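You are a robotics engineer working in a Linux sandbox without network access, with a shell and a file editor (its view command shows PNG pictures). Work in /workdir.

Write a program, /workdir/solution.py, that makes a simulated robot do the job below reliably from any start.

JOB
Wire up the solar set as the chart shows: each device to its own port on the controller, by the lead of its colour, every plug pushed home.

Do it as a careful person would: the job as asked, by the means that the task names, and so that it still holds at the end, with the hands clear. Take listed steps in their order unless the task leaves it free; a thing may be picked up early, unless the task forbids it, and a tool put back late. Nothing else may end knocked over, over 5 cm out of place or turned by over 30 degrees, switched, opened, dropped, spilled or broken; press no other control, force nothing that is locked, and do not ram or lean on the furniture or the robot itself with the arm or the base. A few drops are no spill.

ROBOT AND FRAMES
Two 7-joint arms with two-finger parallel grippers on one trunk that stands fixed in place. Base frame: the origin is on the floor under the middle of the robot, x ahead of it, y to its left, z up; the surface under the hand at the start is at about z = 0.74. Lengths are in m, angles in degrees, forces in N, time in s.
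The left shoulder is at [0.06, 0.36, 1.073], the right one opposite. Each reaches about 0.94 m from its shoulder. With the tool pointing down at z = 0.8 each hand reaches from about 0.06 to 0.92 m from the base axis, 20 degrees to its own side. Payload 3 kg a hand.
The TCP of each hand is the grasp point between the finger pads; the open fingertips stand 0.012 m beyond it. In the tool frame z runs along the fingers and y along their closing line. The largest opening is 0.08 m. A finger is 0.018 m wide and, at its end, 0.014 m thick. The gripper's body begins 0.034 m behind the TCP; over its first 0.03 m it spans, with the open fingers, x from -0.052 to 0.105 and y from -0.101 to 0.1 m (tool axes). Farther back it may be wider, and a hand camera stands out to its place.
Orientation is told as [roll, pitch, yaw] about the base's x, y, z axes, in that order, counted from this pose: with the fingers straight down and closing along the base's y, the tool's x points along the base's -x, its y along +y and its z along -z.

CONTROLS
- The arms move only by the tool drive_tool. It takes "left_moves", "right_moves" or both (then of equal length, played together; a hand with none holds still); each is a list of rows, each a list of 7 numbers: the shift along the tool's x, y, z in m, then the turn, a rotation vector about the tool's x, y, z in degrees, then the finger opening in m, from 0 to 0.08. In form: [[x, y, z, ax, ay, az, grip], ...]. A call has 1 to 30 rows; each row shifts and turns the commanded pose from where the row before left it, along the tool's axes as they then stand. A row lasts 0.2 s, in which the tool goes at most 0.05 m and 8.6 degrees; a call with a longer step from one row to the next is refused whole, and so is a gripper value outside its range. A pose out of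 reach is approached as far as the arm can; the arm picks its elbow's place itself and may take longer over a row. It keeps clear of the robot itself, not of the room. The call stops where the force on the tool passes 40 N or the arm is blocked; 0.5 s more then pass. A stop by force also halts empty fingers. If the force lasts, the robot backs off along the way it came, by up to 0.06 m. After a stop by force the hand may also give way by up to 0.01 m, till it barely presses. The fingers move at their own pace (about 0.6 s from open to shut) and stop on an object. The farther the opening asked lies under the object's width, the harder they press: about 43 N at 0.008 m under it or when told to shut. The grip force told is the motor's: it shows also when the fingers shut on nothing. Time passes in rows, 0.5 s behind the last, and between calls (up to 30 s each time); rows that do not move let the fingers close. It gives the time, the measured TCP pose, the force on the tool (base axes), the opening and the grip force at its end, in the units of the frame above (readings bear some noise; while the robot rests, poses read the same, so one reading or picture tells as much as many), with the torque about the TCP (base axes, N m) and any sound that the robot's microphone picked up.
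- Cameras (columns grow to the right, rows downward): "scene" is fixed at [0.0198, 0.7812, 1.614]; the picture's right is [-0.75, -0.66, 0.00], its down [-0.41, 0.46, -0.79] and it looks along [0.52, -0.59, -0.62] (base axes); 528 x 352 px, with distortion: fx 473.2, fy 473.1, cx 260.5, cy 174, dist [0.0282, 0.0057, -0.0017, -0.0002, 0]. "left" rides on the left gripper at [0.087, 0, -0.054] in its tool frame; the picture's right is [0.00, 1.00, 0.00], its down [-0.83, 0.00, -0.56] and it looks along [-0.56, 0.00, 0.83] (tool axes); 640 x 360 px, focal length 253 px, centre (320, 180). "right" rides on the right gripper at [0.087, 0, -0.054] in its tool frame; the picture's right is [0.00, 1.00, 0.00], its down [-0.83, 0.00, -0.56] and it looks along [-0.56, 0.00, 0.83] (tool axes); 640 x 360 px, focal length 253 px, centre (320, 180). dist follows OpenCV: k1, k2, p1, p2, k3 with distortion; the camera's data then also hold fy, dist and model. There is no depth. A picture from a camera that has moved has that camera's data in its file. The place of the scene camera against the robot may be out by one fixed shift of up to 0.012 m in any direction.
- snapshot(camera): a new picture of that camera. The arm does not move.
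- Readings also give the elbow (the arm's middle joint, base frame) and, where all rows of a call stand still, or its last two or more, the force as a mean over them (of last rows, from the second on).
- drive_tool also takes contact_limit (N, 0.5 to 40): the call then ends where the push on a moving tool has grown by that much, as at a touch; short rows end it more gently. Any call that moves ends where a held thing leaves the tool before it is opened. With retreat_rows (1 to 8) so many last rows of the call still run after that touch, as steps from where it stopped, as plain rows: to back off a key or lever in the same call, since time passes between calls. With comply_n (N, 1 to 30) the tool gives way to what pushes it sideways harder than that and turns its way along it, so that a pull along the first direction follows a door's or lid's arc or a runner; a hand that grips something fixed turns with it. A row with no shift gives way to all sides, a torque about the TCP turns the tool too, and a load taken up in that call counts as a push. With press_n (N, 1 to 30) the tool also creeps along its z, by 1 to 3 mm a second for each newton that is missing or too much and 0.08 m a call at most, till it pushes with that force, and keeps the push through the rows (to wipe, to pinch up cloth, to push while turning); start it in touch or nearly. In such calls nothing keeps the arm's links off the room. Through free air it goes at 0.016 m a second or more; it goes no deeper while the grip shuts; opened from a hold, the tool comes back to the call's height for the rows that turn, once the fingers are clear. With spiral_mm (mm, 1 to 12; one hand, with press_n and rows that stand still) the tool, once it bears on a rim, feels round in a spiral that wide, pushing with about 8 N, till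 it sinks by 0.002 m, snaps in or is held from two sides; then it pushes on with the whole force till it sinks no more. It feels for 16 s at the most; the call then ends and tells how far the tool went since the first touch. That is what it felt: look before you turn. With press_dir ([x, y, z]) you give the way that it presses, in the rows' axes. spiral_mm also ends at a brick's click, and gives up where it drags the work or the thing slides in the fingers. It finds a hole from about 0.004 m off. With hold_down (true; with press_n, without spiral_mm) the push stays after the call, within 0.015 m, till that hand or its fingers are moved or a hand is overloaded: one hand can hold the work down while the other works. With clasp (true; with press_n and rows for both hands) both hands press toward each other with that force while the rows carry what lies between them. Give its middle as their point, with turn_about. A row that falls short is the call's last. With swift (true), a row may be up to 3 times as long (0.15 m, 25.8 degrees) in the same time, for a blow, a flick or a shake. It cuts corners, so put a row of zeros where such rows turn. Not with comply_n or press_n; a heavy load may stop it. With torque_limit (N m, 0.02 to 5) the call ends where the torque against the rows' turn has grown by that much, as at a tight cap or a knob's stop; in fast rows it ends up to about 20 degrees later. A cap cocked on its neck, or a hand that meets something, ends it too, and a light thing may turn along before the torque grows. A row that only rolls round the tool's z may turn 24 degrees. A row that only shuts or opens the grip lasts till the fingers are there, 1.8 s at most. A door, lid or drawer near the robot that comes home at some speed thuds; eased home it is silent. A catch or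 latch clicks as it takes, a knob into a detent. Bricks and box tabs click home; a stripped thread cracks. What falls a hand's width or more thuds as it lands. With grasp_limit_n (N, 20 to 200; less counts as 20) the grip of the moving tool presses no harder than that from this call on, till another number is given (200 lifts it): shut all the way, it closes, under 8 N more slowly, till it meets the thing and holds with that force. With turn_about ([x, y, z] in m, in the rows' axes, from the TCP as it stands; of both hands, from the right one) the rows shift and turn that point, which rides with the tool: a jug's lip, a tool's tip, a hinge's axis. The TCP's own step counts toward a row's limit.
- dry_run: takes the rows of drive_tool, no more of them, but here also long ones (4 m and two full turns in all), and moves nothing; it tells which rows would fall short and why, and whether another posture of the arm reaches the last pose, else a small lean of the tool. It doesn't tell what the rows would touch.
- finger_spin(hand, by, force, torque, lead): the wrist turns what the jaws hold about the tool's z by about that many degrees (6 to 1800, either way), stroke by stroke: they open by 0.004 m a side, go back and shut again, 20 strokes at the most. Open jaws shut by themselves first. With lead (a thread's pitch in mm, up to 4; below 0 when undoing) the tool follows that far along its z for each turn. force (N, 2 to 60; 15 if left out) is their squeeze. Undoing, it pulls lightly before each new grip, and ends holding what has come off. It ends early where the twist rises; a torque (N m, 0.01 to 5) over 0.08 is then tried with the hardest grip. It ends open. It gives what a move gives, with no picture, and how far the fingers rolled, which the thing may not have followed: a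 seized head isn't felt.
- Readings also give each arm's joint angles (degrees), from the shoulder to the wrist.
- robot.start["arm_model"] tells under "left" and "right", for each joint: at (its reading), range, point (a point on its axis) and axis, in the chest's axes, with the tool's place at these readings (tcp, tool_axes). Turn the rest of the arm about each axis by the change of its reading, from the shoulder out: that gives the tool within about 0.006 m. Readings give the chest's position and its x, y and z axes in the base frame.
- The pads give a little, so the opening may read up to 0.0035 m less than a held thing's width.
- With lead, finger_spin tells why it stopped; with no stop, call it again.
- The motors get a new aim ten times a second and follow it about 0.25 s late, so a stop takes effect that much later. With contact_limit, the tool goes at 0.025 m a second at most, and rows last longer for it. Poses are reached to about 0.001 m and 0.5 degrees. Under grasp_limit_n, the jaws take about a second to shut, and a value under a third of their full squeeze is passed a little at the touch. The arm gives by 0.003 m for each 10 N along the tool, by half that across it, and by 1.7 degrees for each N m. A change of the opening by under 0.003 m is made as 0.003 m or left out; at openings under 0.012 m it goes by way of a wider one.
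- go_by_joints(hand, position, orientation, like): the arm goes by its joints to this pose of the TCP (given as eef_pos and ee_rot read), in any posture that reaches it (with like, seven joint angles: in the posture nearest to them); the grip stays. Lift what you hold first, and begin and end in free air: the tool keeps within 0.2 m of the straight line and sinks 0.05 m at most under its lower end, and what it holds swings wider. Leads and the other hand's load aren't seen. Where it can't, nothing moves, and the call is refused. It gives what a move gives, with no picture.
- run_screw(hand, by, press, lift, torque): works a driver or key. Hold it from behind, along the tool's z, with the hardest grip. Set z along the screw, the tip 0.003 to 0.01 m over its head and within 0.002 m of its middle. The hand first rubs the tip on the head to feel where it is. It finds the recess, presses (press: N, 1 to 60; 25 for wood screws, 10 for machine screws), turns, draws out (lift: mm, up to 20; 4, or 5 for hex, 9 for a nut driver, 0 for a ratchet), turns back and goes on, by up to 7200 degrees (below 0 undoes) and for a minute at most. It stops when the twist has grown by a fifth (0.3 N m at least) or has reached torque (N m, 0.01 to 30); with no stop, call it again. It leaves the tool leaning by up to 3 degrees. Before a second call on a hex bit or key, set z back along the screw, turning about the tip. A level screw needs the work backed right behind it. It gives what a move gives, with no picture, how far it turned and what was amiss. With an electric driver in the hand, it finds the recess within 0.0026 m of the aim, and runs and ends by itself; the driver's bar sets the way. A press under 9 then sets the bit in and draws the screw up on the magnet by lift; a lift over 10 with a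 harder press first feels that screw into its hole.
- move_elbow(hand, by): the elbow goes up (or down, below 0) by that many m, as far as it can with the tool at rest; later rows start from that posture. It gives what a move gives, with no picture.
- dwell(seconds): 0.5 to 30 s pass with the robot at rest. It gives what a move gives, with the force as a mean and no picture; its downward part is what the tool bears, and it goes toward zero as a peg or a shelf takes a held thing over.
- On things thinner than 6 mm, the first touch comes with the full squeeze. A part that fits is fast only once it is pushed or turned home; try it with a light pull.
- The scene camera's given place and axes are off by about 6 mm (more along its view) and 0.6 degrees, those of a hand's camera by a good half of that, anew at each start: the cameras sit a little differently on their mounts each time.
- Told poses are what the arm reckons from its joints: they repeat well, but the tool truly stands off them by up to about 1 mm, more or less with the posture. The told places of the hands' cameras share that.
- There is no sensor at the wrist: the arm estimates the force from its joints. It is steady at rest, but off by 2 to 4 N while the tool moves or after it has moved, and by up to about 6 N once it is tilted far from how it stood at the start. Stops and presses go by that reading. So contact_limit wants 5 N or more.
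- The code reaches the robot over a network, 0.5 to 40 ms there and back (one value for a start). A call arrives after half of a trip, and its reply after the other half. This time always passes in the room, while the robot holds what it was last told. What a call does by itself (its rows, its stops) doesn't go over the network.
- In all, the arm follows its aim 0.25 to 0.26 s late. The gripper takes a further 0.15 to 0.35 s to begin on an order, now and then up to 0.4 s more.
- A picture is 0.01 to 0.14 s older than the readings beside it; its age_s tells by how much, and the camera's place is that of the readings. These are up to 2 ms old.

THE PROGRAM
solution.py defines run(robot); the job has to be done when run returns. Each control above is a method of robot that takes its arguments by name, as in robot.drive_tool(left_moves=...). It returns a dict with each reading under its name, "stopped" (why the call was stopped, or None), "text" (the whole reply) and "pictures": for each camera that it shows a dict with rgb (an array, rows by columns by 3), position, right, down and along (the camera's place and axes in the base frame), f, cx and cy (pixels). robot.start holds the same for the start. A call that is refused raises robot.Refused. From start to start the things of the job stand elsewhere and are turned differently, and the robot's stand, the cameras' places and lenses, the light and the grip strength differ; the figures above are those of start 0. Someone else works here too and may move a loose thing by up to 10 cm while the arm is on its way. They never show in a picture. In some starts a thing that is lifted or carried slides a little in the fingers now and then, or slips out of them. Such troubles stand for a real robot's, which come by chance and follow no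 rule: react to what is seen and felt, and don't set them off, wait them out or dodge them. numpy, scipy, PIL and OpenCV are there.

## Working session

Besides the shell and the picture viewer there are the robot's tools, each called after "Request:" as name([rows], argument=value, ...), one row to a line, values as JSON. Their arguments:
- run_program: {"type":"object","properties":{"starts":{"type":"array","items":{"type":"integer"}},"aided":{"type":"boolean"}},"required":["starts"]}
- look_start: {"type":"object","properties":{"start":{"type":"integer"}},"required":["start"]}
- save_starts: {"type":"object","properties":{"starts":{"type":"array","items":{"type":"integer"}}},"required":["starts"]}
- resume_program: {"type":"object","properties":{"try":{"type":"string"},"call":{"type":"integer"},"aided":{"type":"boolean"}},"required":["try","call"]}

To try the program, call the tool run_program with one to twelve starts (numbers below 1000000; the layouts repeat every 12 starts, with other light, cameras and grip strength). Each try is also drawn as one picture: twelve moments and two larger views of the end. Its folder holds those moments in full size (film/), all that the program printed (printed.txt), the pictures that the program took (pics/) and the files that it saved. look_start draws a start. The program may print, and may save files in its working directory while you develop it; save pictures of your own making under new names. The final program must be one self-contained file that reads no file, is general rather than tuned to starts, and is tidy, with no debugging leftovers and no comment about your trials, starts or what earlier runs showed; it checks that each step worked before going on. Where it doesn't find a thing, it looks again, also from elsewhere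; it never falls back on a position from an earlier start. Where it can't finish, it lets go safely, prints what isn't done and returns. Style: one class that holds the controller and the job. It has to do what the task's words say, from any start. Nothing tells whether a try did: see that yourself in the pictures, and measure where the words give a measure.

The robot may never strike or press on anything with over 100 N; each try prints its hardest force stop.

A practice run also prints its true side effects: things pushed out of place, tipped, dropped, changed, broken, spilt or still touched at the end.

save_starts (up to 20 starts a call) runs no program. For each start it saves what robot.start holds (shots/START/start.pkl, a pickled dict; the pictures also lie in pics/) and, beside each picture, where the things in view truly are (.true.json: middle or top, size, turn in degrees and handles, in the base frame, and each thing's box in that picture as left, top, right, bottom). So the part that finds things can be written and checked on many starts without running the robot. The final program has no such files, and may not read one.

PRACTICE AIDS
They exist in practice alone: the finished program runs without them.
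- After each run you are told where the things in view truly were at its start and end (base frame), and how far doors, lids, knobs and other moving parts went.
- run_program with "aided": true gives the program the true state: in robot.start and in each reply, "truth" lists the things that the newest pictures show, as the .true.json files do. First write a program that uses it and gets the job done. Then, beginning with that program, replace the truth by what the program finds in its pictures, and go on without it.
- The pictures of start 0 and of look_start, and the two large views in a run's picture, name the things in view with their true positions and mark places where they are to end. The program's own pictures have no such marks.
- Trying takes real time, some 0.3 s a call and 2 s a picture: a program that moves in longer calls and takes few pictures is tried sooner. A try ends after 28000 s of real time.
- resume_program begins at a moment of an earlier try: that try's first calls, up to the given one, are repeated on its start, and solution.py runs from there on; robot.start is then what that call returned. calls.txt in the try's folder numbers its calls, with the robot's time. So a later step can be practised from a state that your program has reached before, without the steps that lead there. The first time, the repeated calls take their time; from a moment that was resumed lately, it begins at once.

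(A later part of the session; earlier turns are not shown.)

```bash
cd /workdir && cat mk.sh && wc -l src/*.py && cat src/a_head.py
```

```text
#!/bin/bash
cd /workdir
if [ "$1" = final ]; then cat src/a_head.py src/b_job.py > solution.py; else cat src/a_head.py src/b_job.py src/z_debug.py > solution.py; fi
python3 -m py_compile solution.py && wc -l solution.py
  479 src/a_head.py
  851 src/b_job.py
    7 src/x_resume.py
  107 src/z_debug.py
 1444 total
"""Wires up the solar set: five leads, each from its device to that device's port on the controller."""
import functools
import itertools
from collections import Counter
from types import SimpleNamespace as Record

import cv2
import numpy as np
from scipy import ndimage
from scipy.optimize import least_squares
from scipy.sparse.csgraph import shortest_path
from scipy.spatial.distance import cdist
from scipy.spatial.transform import Rotation

# The chart, row by row. The controller's ports bear the same names from left to right.
CHART = {'red': 'battery', 'yellow': 'panel', 'blue': 'pump', 'white': 'lamp', 'green': 'radio'}
COLOURS = tuple(CHART)
ORDER = ('white', 'green', 'blue', 'red', 'yellow')     # so that no lead comes to lie over a socket still to be used
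HANDS = ('left', 'right')
SIDE = {'left': 1, 'right': -1}
UP = np.array([0.0, 0.0, 1.0])

# The set. Boxes are (x0, x1, y0, y1, z1) from a device's socket, with the lead colours found on them.
PORT_PITCH, PORT_HEIGHT = 0.044, 0.0365
CONTROLLER = (-0.048, 0.048, -0.111, 0.111, 0.0)
DEVICES = {
    'panel': [((-0.028, 0.068, -0.038, 0.038, 0.0), 'white'), ((0.085, 0.2, -0.09, 0.09, 0.18), 'white blue')],
    'battery': [((-0.028, 0.118, -0.049, 0.049, 0.0), 'white'), ((0.08, 0.118, -0.04, 0.04, 0.02), 'white red')],
    'lamp': [((-0.028, 0.098, -0.043, 0.043, 0.0), 'white'), ((0.035, 0.09, -0.027, 0.027, 0.075), 'white')],
    'radio': [((-0.028, 0.098, -0.05, 0.05, 0.0), 'white yellow red'), ((0.06, 0.09, -0.045, -0.02, 0.015), 'white')],
    'pump': [((-0.028, 0.118, -0.041, 0.041, 0.0), 'white blue'), ((0.04, 0.13, -0.05, 0.05, 0.055), 'white blue yellow')]}
BENCH = (-0.2, 0.135, -0.48, 0.465)     # the free table top around the controller: x0, x1, y0, y1
BEHIND = (0.0, 0.125, 0.0, 0.0)         # how much farther it goes on among the devices
CLEARING = (0.07, -0.09, 0.1, -0.1)     # how far inside of that a plug is laid
SURROUNDINGS = [(0.28, 0.6, -0.6, 0.9, 0.4), (-0.9, 0.6, -0.8, -0.53, 0.315), (-0.2, 0.3, 0.465, 0.9, 0.028)]
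WOOD = np.array([174.0, 140.0, 92.0])

# A plug, from the middle of its body; its first axis points to the pin.
HALF_WIDTH, HALF_LENGTH, PIN_TIP, TAIL = 0.007, 0.015, 0.024, 0.028
CABLE_RADIUS, CABLE_LENGTH = 0.002, 0.55
PLUG_BODY = np.array(list(itertools.product((-HALF_LENGTH, HALF_LENGTH), *[(-HALF_WIDTH, HALF_WIDTH)] * 2)))
PLUG_TAIL = np.array([(x, y * half, z * half) for x, half in ((-TAIL, 0.0022), (-0.012, 0.0042)) for y in (-1, 1) for z in (-1, 1)])
LYING_SLACK = (0.01, 0.01, 1e-5, 1e-3, 1e-3, 0.4)
USUAL_HOLD = Record(centre=np.array([-0.003, 0.0, 0.013]), axis=np.array([1.0, 0.0, 1.0]) / np.sqrt(2))     # in the tool frame
DISTINCT = 0.35     # with more of its colour than this around its outline, a plug isn't told well from what it touches

# The hand in its tool frame, as boxes (x0, x1, y0, y1, z0, z1); a finger's y counts from its pad.
CAMERA = np.array([0.087, 0.0, -0.054])
GAZE = np.array([-0.563, 0.0, 0.826])
FINGER = np.array([(-0.009, 0.009, 0.0, 0.014, -0.006, 0.012), (-0.01, 0.01, 0.0, 0.02, -0.02, -0.006),
                   (-0.0105, 0.0105, 0.0, 0.027, -0.036, -0.02)])
PALM = np.array([(-0.019, 0.019, -0.092, 0.092, -0.05, -0.034), (-0.026, 0.026, -0.102, 0.102, -0.075, -0.045),
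                 (-0.033, 0.033, -0.102, 0.102, -0.125, -0.07), (-0.054, -0.03, -0.016, 0.016, -0.085, -0.044),
                 (0.073, 0.093, -0.014, 0.014, -0.08, -0.046), (0.09, 0.101, -0.014, 0.014, -0.08, -0.056),
                 (0.1, 0.11, -0.014, 0.014, -0.08, -0.064), (0.02, 0.1, -0.014, 0.014, -0.1, -0.065),
                 (-0.055, 0.055, -0.055, 0.055, -0.28, -0.125)])
HAND_ENDS = np.array([(0.0, 0.0, 0.0), (0.0, 0.085, -0.06), (0.0, -0.085, -0.06), (0.09, 0.0, -0.07)])

# An arm: balls around its elbow, forearm, wrist and flange, and the joint angles in which it works freely.
ARM_RADII = np.array([0.125, 0.105, 0.08, 0.06])
FREE_RANGE = np.array([(-164, 164), (-99, 99), (-164, 164), (32, 174), (-164, 164), (-33, 179), (-209, 119)])
POSTURES = np.array([(20 - swivel, 40, swivel, 105, bend, 45, roll)
                     for swivel in (-60, -30, 0, 30, 60) for bend in (-45, 45) for roll in (-160, -45, 70)], float)


# ---------------------------------------------------------------------------------------------- geometry

def unit(vector):
    return np.asarray(vector, float) / np.linalg.norm(vector, axis=-1, keepdims=True)


def bearing(vector):
    return float(np.degrees(np.arctan2(vector[1], vector[0])))


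def heading(degrees):
    return np.array([np.cos(np.radians(degrees)), np.sin(np.radians(degrees)), 0.0])


def wrapped(degrees, middle=0.0):
    return (degrees - middle + 180.0) % 360.0 - 180.0 + middle


def attitude(yaw, tilt):
    """Tool axes as columns. A positive tilt leans the fingers toward the yaw's heading, camera low."""
    cy, sy, ct, st = np.cos(np.radians(yaw)), np.sin(np.radians(yaw)), np.cos(np.radians(tilt)), np.sin(np.radians(tilt))
    return np.array([[-cy * ct, -sy, cy * st], [-sy * ct, cy, sy * st], [-st, 0.0, -ct]])


def plug_axes(axis, side=None):
    """A plug's axes as columns; unless told otherwise it rests on a face."""
    if side is None:
        side = np.cross(UP, axis) if abs(axis[2]) < 0.99 else (0.0, 1.0, 0.0)
    top = unit(np.cross(axis, side))
    return np.column_stack([axis, np.cross(top, axis), top])


def corners(box):
    return np.array(list(itertools.product(box[0:2], box[2:4], box[4:6])))


def box_distance(points, boxes):
    """Signed distance from each point to the nearest of the boxes."""
    out = np.maximum(boxes[:, 0::2] - points[..., None, :], points[..., None, :] - boxes[:, 1::2])
    return (np.linalg.norm(np.maximum(out, 0.0), axis=-1) + np.minimum(out.max(-1), 0.0)).min(-1)


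def finger_boxes(inner, outer):
    """The room both fingers take while the opening goes from inner to outer."""
    one = FINGER + np.array([0, 0, inner / 2, outer / 2, 0, 0])
    return np.vstack([one, one[:, [0, 1, 3, 2, 4, 5]] * [1, 1, -1, -1, 1, 1]])


def edge_points(boxes, spacing):
    """Points along the edges of boxes."""
    points = []
    for box in boxes:
        for k in range(3):
            spans = [box[0:2], box[2:4], box[4:6]]
            spans[k] = np.linspace(*spans[k], int(np.ptp(spans[k]) / spacing) + 2)
            points += itertools.product(*spans)
    return np.unique(np.array(points), axis=0)


@functools.lru_cache(maxsize=None)
def hand_outline(inner, outer):
    """Points along the edges of the palm, and of the room that the fingers take."""
    return edge_points(PALM, 0.012), edge_points(finger_boxes(inner, outer), 0.006)


def joint_margin(joints):
    """How many degrees rows of joint angles keep from their limits. A wrist that is rolled far over bends back less."""
    low = FREE_RANGE[:, 0] + np.outer(np.clip(np.abs(joints[:, 4]) / 3 - 20, 0, 13), np.arange(7) == 5)
    return np.minimum(joints - low, FREE_RANGE[:, 1] - joints).min(1)


def arm_chain(model, joints):
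    """For rows of joint angles: the joints' pivots and axes, the TCP and the tool's axes."""
    turn, shift = np.tile(np.eye(3), (len(joints), 1, 1)), np.asarray(model['chest'])
    pivots, axes = [], []
    for point, axis, angle in zip(model['point'], model['axis'], np.radians(joints - model['at']).T):
        pivots.append(turn @ point + shift)
        axes.append(turn @ axis)
        turn = turn @ Rotation.from_rotvec(np.outer(angle, axis)).as_matrix()
        shift = pivots[-1] - turn @ point
    return Record(pivots=np.stack(pivots, 1), axes=np.stack(axes, 1), tcp=turn @ model['tcp'] + shift, tool=turn @ model['tool_axes'].T)


def steer(model, joints, goal, rounds):
    """Takes rows of joint angles toward a pose by the least joint travel, as the arm does by itself."""
    for _ in range(rounds):
        arm = arm_chain(model, joints)
        error = np.hstack([goal.position - arm.tcp, 0.3 * Rotation.from_matrix(goal.axes @ arm.tool.transpose(0, 2, 1)).as_rotvec()])
        slopes = np.concatenate([np.cross(arm.axes, arm.tcp[:, None] - arm.pivots), 0.3 * arm.axes], 2)
        step = np.degrees(slopes @ np.linalg.solve(slopes.transpose(0, 2, 1) @ slopes + 1e-4 * np.eye(6), error[..., None]))[..., 0]
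        joints = np.clip(joints + step / np.maximum(np.abs(step).max(1, keepdims=True) / 25, 1), *model['range'].T)
    return joints


def cheapest(options, surcharge, count, limit=1000):
    """The few cheapest options, once a surcharge that is slow to work out is added to their costs."""
    best = []
    for option in sorted(options, key=lambda each: each.cost)[:limit]:
        if option.cost == np.inf or (len(best) == count and option.cost > best[-1].cost):
            break
        option.cost += surcharge(option)
        if option.cost < np.inf:
            best = sorted(best + [option], key=lambda each: each.cost)[:count]
    return best


# ---------------------------------------------------------------------------------------------- pictures

def project(view, points):
    local = (np.asarray(points) - view.position) @ view.axes.T
    return view.centre + view.f * local[..., :2] / np.maximum(local[..., 2:], 0.01)


def rays(view, pixels):
    flat = (np.asarray(pixels) - view.centre) / view.f
    return unit(np.concatenate([flat, np.ones_like(flat[..., :1])], -1) @ view.axes)


def sample(view, image, points, outside=0.0):
    """The values of one of the view's images where a grid of points appears."""
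    pixels = project(view, points).astype(np.float32)
    return cv2.remap(image, pixels[..., 0], pixels[..., 1], cv2.INTER_LINEAR, borderValue=(outside,) * 4)


def level_grid(x0, x1, y0, y1, z, step):
    return np.stack(np.broadcast_arrays(np.arange(x0, x1, step)[:, None], np.arange(y0, y1, step), z), -1)


def remount(view, mount):
    """Moves a view's camera from its told place by the error of its mount (shift and turn, camera axes)."""
    view.position = view.told_position + mount[:3] @ view.told_axes
    view.axes = Rotation.from_rotvec(mount[3:]).as_matrix() @ view.told_axes
    return view


def paint(view, image, points, value, rim=2):
    """Fills the outline of a convex solid in one of the view's images."""
    if ((points - view.position) @ view.axes[2]).max() > 0.02:
        hull = cv2.convexHull(np.round(project(view, points)).astype(np.int32))
        cv2.fillConvexPoly(image, hull, value)
        cv2.polylines(image, [hull], True, value, 2 * rim)


def outline_distance(view, points, pixels):
    """How many pixels each pixel lies outside the outline of a convex solid."""
    seen = project(view, points)
    hull = seen[cv2.convexHull(seen.astype(np.float32), returnPoints=False)[:, 0]]
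    edges = np.roll(hull, -1, 0) - hull
    normals = unit(np.column_stack([edges[:, 1], -edges[:, 0]]))
    return (pixels @ normals.T - (hull * normals).sum(1)).max(1)


def colour_shares(rgb, on_wood):
    """For each lead colour, how much each pixel of a white-balanced picture is of it, from 0 to 1."""
    r, g, b = cv2.split(rgb)
    least, most = cv2.min(cv2.min(r, g), b), cv2.max(cv2.max(r, g), b)

    def ramp(value, low, high):
        return np.clip((value - low) / (high - low), 0.0, 1.0).astype(np.float32)

    def away_from(share):       # wood blends with green into yellow and with blue into grey
        return 1 - ramp(cv2.dilate(share, np.ones((3, 3))), 0.0, 0.4)

    blueness = np.minimum(b - r, 2 * (b - g)) / (b + 30)
    green = ramp(np.minimum(g - r, 1.4 * (g - b)) / (g + 30), 0.04, 0.26)
    return {'red': ramp((r - g - 1.2 * np.abs(g - b)) / (r + 45), 0.1, 0.34), 'green': green,
            'blue': ramp(blueness + 0.12 * on_wood, 0.17, 0.38),
            'yellow': ramp((g - b - 1.4 * np.abs(r - g)) / (g + 20), 0.13, 0.32) * away_from(green),
            'white': ramp(least / (most + 1), 0.72, 0.86) * ramp(least, 105, 155) * away_from(ramp(blueness, 0.18, 0.4))}


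def ring_score(grey):
    """How much a top view at 1 mm a pixel looks like a socket's ring and hole around each pixel."""
    grey = cv2.GaussianBlur(grey, (0, 0), 0.8)
    slope = (cv2.Sobel(grey, -1, 1, 0) + 1j * cv2.Sobel(grey, -1, 0, 1)) / 8
    slope /= np.sqrt(np.abs(slope) ** 2 + 2.25)
    offset = np.arange(-15, 16) + 1j * np.arange(-15, 16)[:, None]
    score = 1.0
    for radius, fold in ((12.0, 2), (3.5, 1)):
        band = np.exp(-0.5 * ((np.abs(offset) - radius) / 0.8) ** 2)
        kernel, field = band / band.sum() * np.exp(1j * fold * np.angle(offset)), slope ** fold
        score = score * np.clip(cv2.filter2D(field.real.astype(np.float32), -1, kernel.real)
                                + cv2.filter2D(field.imag.astype(np.float32), -1, kernel.imag), 0, 1)
    return np.sqrt(score)


def ring_map(view, grid):
    grey = view.rgb.min(2)
    return ring_score(sample(view, grey, grid)) * sample(view, np.ones_like(grey), grid)


def find_rings(view, centre):
    """The pixels at which a view shows sockets, on low tops and on tall ones."""
    found = []
    for height in (-0.004, 0.029):
        grid = level_grid(centre[0] - 0.06, centre[0] + 0.22, centre[1] - 0.45, centre[1] + 0.45, centre[2] + height, 0.001)
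        score = ring_map(view, grid)
        peaks = (score == cv2.dilate(score, np.ones((15, 15)))) & (score > 0.7)
        for i, j in np.argwhere(peaks[1:-1, 1:-1]) + 1:
            shift = [(a - c) / (2 * a - 4 * b + 2 * c - 1e-9) for a, b, c in (score[i - 1:i + 2, j], score[i, j - 1:j + 2])]
            found.append((score[i, j], project(view, grid[i, j] + 0.001 * np.array(shift + [0]))))
    rings = []
    for _, pixel in sorted(found, key=lambda peak: -peak[0]):
        if all(np.linalg.norm(pixel - other) > 5 for other in rings):
            rings.append(pixel)
    return rings


def adjust_bundle(views, centre):
    """The sockets seen in several views, and with them the mount error of each hand's camera."""
    sights = [(k, pixel) for k, view in enumerate(views) for pixel in view.rings]
    owner, pixels = np.array([k for k, _ in sights]), np.array([pixel for _, pixel in sights])
    origins = np.array([views[k].position for k in owner])
    ways = np.array([rays(views[k], pixel) for k, pixel in sights])
    heights = centre[2] + np.arange(-0.022, 0.048, 0.002)
    hits = origins + ways * ((heights[:, None] - origins[:, 2]) / ways[:, 2])[..., None]
    near = np.exp(-0.5 * (np.linalg.norm(hits[:, :, None] - hits[:, None], axis=-1) / 0.007) ** 2)
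    label, points = np.full(len(sights), -1), []
    while len(points) < 2 * len(CHART):
        free = label < 0
        support = (near * free).sum(2) * free
        level, seed = np.unravel_index(support.argmax(), support.shape)
        if support[level, seed] < 2.2:
            break
        members = free & (near[level, seed] > 0.03)
        label[members] = len(points)
        points.append(hits[level, members].mean(0))

    def misfit(x):
        errors = [x[:12] / np.tile([0.004] * 3 + [0.006] * 3, 2)]
        for k, view in enumerate(views):
            remount(view, x[:12].reshape(2, 6)[HANDS.index(view.hand)])
            used = (owner == k) & (label >= 0)
            errors.append(2 * (project(view, x[12:].reshape(-1, 3)[label[used]]) - pixels[used]).ravel())
        return np.concatenate(errors)

    x = least_squares(misfit, np.r_[np.zeros(12), np.ravel(points)], loss='soft_l1', x_scale=0.003).x
    return dict(zip(HANDS, x[:12].reshape(2, 6))), x[12:].reshape(-1, 3)


def known(view, colour, height, past_leads=True):
    """Where a view would show something of this colour at this height, and nothing else of it. Other leads may count as cover."""
    return (view.cover < height) & ~view.lookalike[colour] & ~(view.foreign[colour] & past_leads)


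def fit_plug(views, colour, centre, axes, slack):
    """Moves a plug until its outline fits the views. slack: how far it may shift along and turn about its axes."""
    slack = np.asarray(slack, float)
    plug = Record(colour=colour, centre=centre, axes=axes, fill=0.0, spill=1.0, tail=0.0, views=0)

    def placed(x):
        turned = axes @ Rotation.from_rotvec(x[3:6] * slack[3:]).as_matrix()
        return centre + axes @ (x[:3] * slack[:3]), turned

    def distances(view, pixels, middle, turned):
        return [outline_distance(view, middle + part @ turned.T, pixels) for part in (PLUG_BODY, PLUG_TAIL)]

    def misfit(x):
        errors, pose = [x], placed(x)
        for view, pixels, shares, _ in patches:
            outside = np.minimum(*distances(view, pixels, *pose)) - 0.6 * x[6]
            errors.append(0.5 - 0.5 * np.tanh(outside / 1.3) - shares)
        return np.concatenate(errors)

    x = np.zeros(7)
    for _ in range(2):
        patches, (middle, turned) = [], placed(x)
        for view in views:
            scale = view.f / max((middle - view.position) @ view.axes[2], 0.05)
            reach = np.arange(-int(0.045 * scale), int(0.045 * scale) + 1)
            pixels = np.stack(np.meshgrid(reach, reach), -1).reshape(-1, 2) + np.round(project(view, middle)).astype(int)
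            body, tail = distances(view, pixels, middle, turned)
            use = ((pixels >= 0) & (pixels < view.rgb.shape[1::-1])).all(1)
            use[use] = known(view, colour, middle[2])[pixels[use, 1], pixels[use, 0]]
            if (body < 0).any() and use[body < 0].mean() > 0.6:
                use &= (body < 0.007 * scale) | (tail < 0)
                patches.append((view, pixels[use], view.shares[colour][pixels[use, 1], pixels[use, 0]], scale))
        if not patches:
            return plug
        x = least_squares(misfit, x, max_nfev=15, ftol=1e-3).x
    plug.centre, plug.axes = placed(x)
    marks = []
    for view, pixels, shares, scale in patches:
        body, tail = distances(view, pixels, plug.centre, plug.axes)
        zones = (body < -0.001 * scale, (body > 0.002 * scale) & (tail > 0.002 * scale), (tail < 0) & (body > 0.002 * scale))
        marks.append([(shares[zone].sum() + 0.5) / (zone.sum() + 1) for zone in zones])
    plug.fill, plug.spill, plug.tail = np.mean(marks, 0)
    plug.views = len(patches)
    return plug


def agreed_share(views, colour, grid, past_leads=False):
    """The share of a colour that nearly all views show on a level grid, and how many of them see each point."""
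    seen = np.array([sample(view, known(view, colour, grid[0, 0, 2], past_leads).astype(np.float32), grid) > 0.5 for view in views])
    shares = np.sort(np.where(seen, [sample(view, view.shares[colour], grid) for view in views], 1.0), 0)
    count = seen.sum(0)
    return np.take_along_axis(shares, count[None] // 5, 0)[0] * (count > 0), count


def find_plugs(views, colour, area, heights):
    """The loose plugs of a colour over an area, the clearest first."""
    step, seeds = 0.002, []
    disc = cv2.getStructuringElement(cv2.MORPH_ELLIPSE, (7, 7)).astype(np.float32)
    for level, height in enumerate(heights):
        grid = level_grid(*area, height, step)
        share, count = agreed_share(views, colour, grid, past_leads=True)
        core = cv2.filter2D(share * (count > (level > 0)), -1, disc / disc.sum())
        blobs, number = ndimage.label(core > 0.62)
        for k in range(1, number + 1):
            blob = blobs == k
            peak = np.unravel_index((cv2.GaussianBlur(core * blob, (0, 0), 3.0) * blob).argmax(), blob.shape)
            seeds.append((core[blob].sum() * 0.8 ** level, grid[peak]))
    plugs, tried = [], []
    for _, seed in sorted(seeds, key=lambda entry: -entry[0]):
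        if len(tried) >= 6 or any(np.linalg.norm((seed - other) * [1, 1, 0.4]) < 0.014 for other in tried):
            continue
        tried.append(seed)
        ways = np.array([heading(angle) for angle in range(0, 360, 10)])
        spokes = agreed_share(views, colour, seed + ways[:, None] * np.arange(0.008, 0.03, 0.002)[:, None])[0].mean(1)
        axis = ways[(spokes + np.roll(spokes, 18) + 0.5 * np.roll(spokes, 1) + 0.5 * np.roll(spokes, -1)).argmax()]
        fits = [fit_plug(views, colour, seed, plug_axes(sign * axis), (0.01, 0.01, 0.003, 0.02, 0.1, 0.5)) for sign in (1, -1)]
        plug = max(fits, key=lambda fit: fit.fill - fit.spill + 0.5 * fit.tail)
        apart = all(np.linalg.norm((plug.centre - other.centre) * [1, 1, 0.4]) > 0.012 for other in plugs)
        if plug.fill > 0.7 and plug.spill < (0.65 if plug.views > 1 else DISTINCT) and apart:
            if plug.centre[2] < heights[0] + 0.0045 and abs(plug.axes[2, 0]) < 0.17:
                level = plug_axes(heading(bearing(plug.axes[:, 0])))
                plug = fit_plug(views, colour, np.r_[plug.centre[:2], heights[0]], level, LYING_SLACK)
            plugs.append(plug)
    return sorted(plugs, key=lambda fit: fit.spill - fit.fill - 0.5 * fit.tail)


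def find_cables(views, area, table):
    """For each colour, the points on which nearly all views agree: on the table, and in the air above it."""
    ballots = []        # for each pixel and colour: shown, shown and not explained by a cable on the table, not shown
    for view in views:
        shown = np.dstack([cv2.dilate(view.shares[colour], np.ones((3, 3))) > 0.45 for colour in COLOURS])
        plain = shown & ~np.dstack([view.lookalike[colour] for colour in COLOURS])
        ballots.append(np.stack([plain, plain, ~shown], 2).astype(np.uint8))
    clouds = {colour: [] for colour in COLOURS}
    for level, height in enumerate(np.arange(table + 0.003, table + 0.19, 0.004)):
        points = level_grid(*area, height, 0.002 if level == 0 else 0.003).reshape(-1, 3)
        votes, places = np.zeros((len(points), 3, len(COLOURS)), np.uint8), []
        for view, ballot in zip(views, ballots):
            pixels = np.round(project(view, points)).astype(int)
            inside = np.clip(pixels, 0, np.array(view.rgb.shape[1::-1]) - 1)
            places.append((inside[:, 1], inside[:, 0]))
            votes += ballot[places[-1]] * ((inside == pixels).all(1) & (view.cover[places[-1]] < height))[:, None, None]
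        ayes, fresh, noes = votes.transpose(1, 2, 0)
        for k, present in enumerate((ayes >= 2 + (len(views) > 8)) & (fresh > 0) & (noes <= ayes // 4)):
            clouds[COLOURS[k]].append(points[present])
            for (rows, columns), ballot in zip(places, ballots) if level == 0 else ():
                explained = np.zeros(ballot.shape[:2], np.uint8)
                explained[rows[present], columns[present]] = 1
                ballot[cv2.dilate(explained, np.ones((5, 5))) > 0, 1, k] = 0
    return {colour: thinned(np.vstack(points)) for colour, points in clouds.items()}


def thinned(points, cell=0.005):
    """One point for each occupied cell."""
    _, group, count = np.unique(np.floor(points / cell), axis=0, return_inverse=True, return_counts=True)
    return np.column_stack([np.bincount(group.ravel(), points[:, k], len(count)) for k in range(3)]) / count[:, None]


def trace_cable(views, plug, table, step=0.006):
    """Follows a plug's cable over the table: its points from the plug's tail on."""
    point = np.r_[(plug.centre - TAIL * plug.axes[:, 0])[:2], table + 0.004]
    paths = [(0.0, bearing(-plug.axes[:, 0]), [point])]
    turns = np.arange(-24, 25, 6)
    for _ in range(45):
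        ahead = np.array([[path[-1] + step * heading(angle + turn) for turn in turns] for _, angle, path in paths])
        share = agreed_share(views, plug.colour, ahead)[0]
        gains = np.array([score for score, _, _ in paths])[:, None] + share - 0.3 - (turns / 45) ** 2
        paths = [(gains[i, j], paths[i][1] + turns[j], paths[i][2] + [ahead[i, j]])
                 for i, j in zip(*np.unravel_index(np.argsort(-gains, axis=None)[:40], gains.shape))]
    points = np.array(paths[0][2])
    share = agreed_share(views, plug.colour, points[None])[0][0]
    return points[:np.cumsum(share - 0.2).argmax() + 1]


def covered_lengths(views, plugs, table):
    """For each colour, over how many millimetres it hides the cables of these plugs."""
    lengths = dict.fromkeys(COLOURS, 0.0)
    for plug in plugs:
        run = trace_cable(views, plug, table)
        fine = np.linspace(run, np.vstack([run[1:], run[-1:]]), 6, endpoint=False) + 0.001 * UP
        own = agreed_share(views, plug.colour, fine)[0]
        for colour in COLOURS:
            lengths[colour] += np.clip(agreed_share(views, colour, fine)[0] - own, 0, 1).sum()
    return lengths


def lengths_along(points, start):
    """How far each point of a cable is from start, along the cable; infinite where it doesn't join up."""
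    points = np.vstack([start, points])
    gaps = cdist(points, points)
    costs, before = shortest_path(gaps * (1 + (gaps / 0.02) ** 4), directed=False, indices=0, return_predecessors=True)
    lengths = np.zeros(len(points))
    for k in np.argsort(costs)[1:]:
        lengths[k] = lengths[before[k]] + (gaps[k, before[k]] if gaps[k, before[k]] < 0.06 else np.inf)
    return lengths[1:]


def cable_sections(points, lengths):
    """Clear, fairly level stretches among a cable's points, each with the way in which the lengths fall."""
    sections, joined = [], np.isfinite(lengths)
    for k in np.flatnonzero(joined)[np.argsort(lengths[joined])]:
        near = joined & (np.linalg.norm(points - points[k], axis=1) < 0.016)
        if near.sum() > 4 and all(np.linalg.norm(points[k] - other.point) > 0.01 for other in sections):
            middle = points[near].mean(0)
            _, spread, ways = np.linalg.svd(points[near] - middle)
            way = ways[0] * np.sign((points[near] - middle) @ ways[0] @ -lengths[near] or 1.0)
            if spread[0] > 2 * spread[1] and abs(way[2]) < 0.6:
                sections.append(Record(index=k, point=middle, way=heading(bearing(way))))
    return sections
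```

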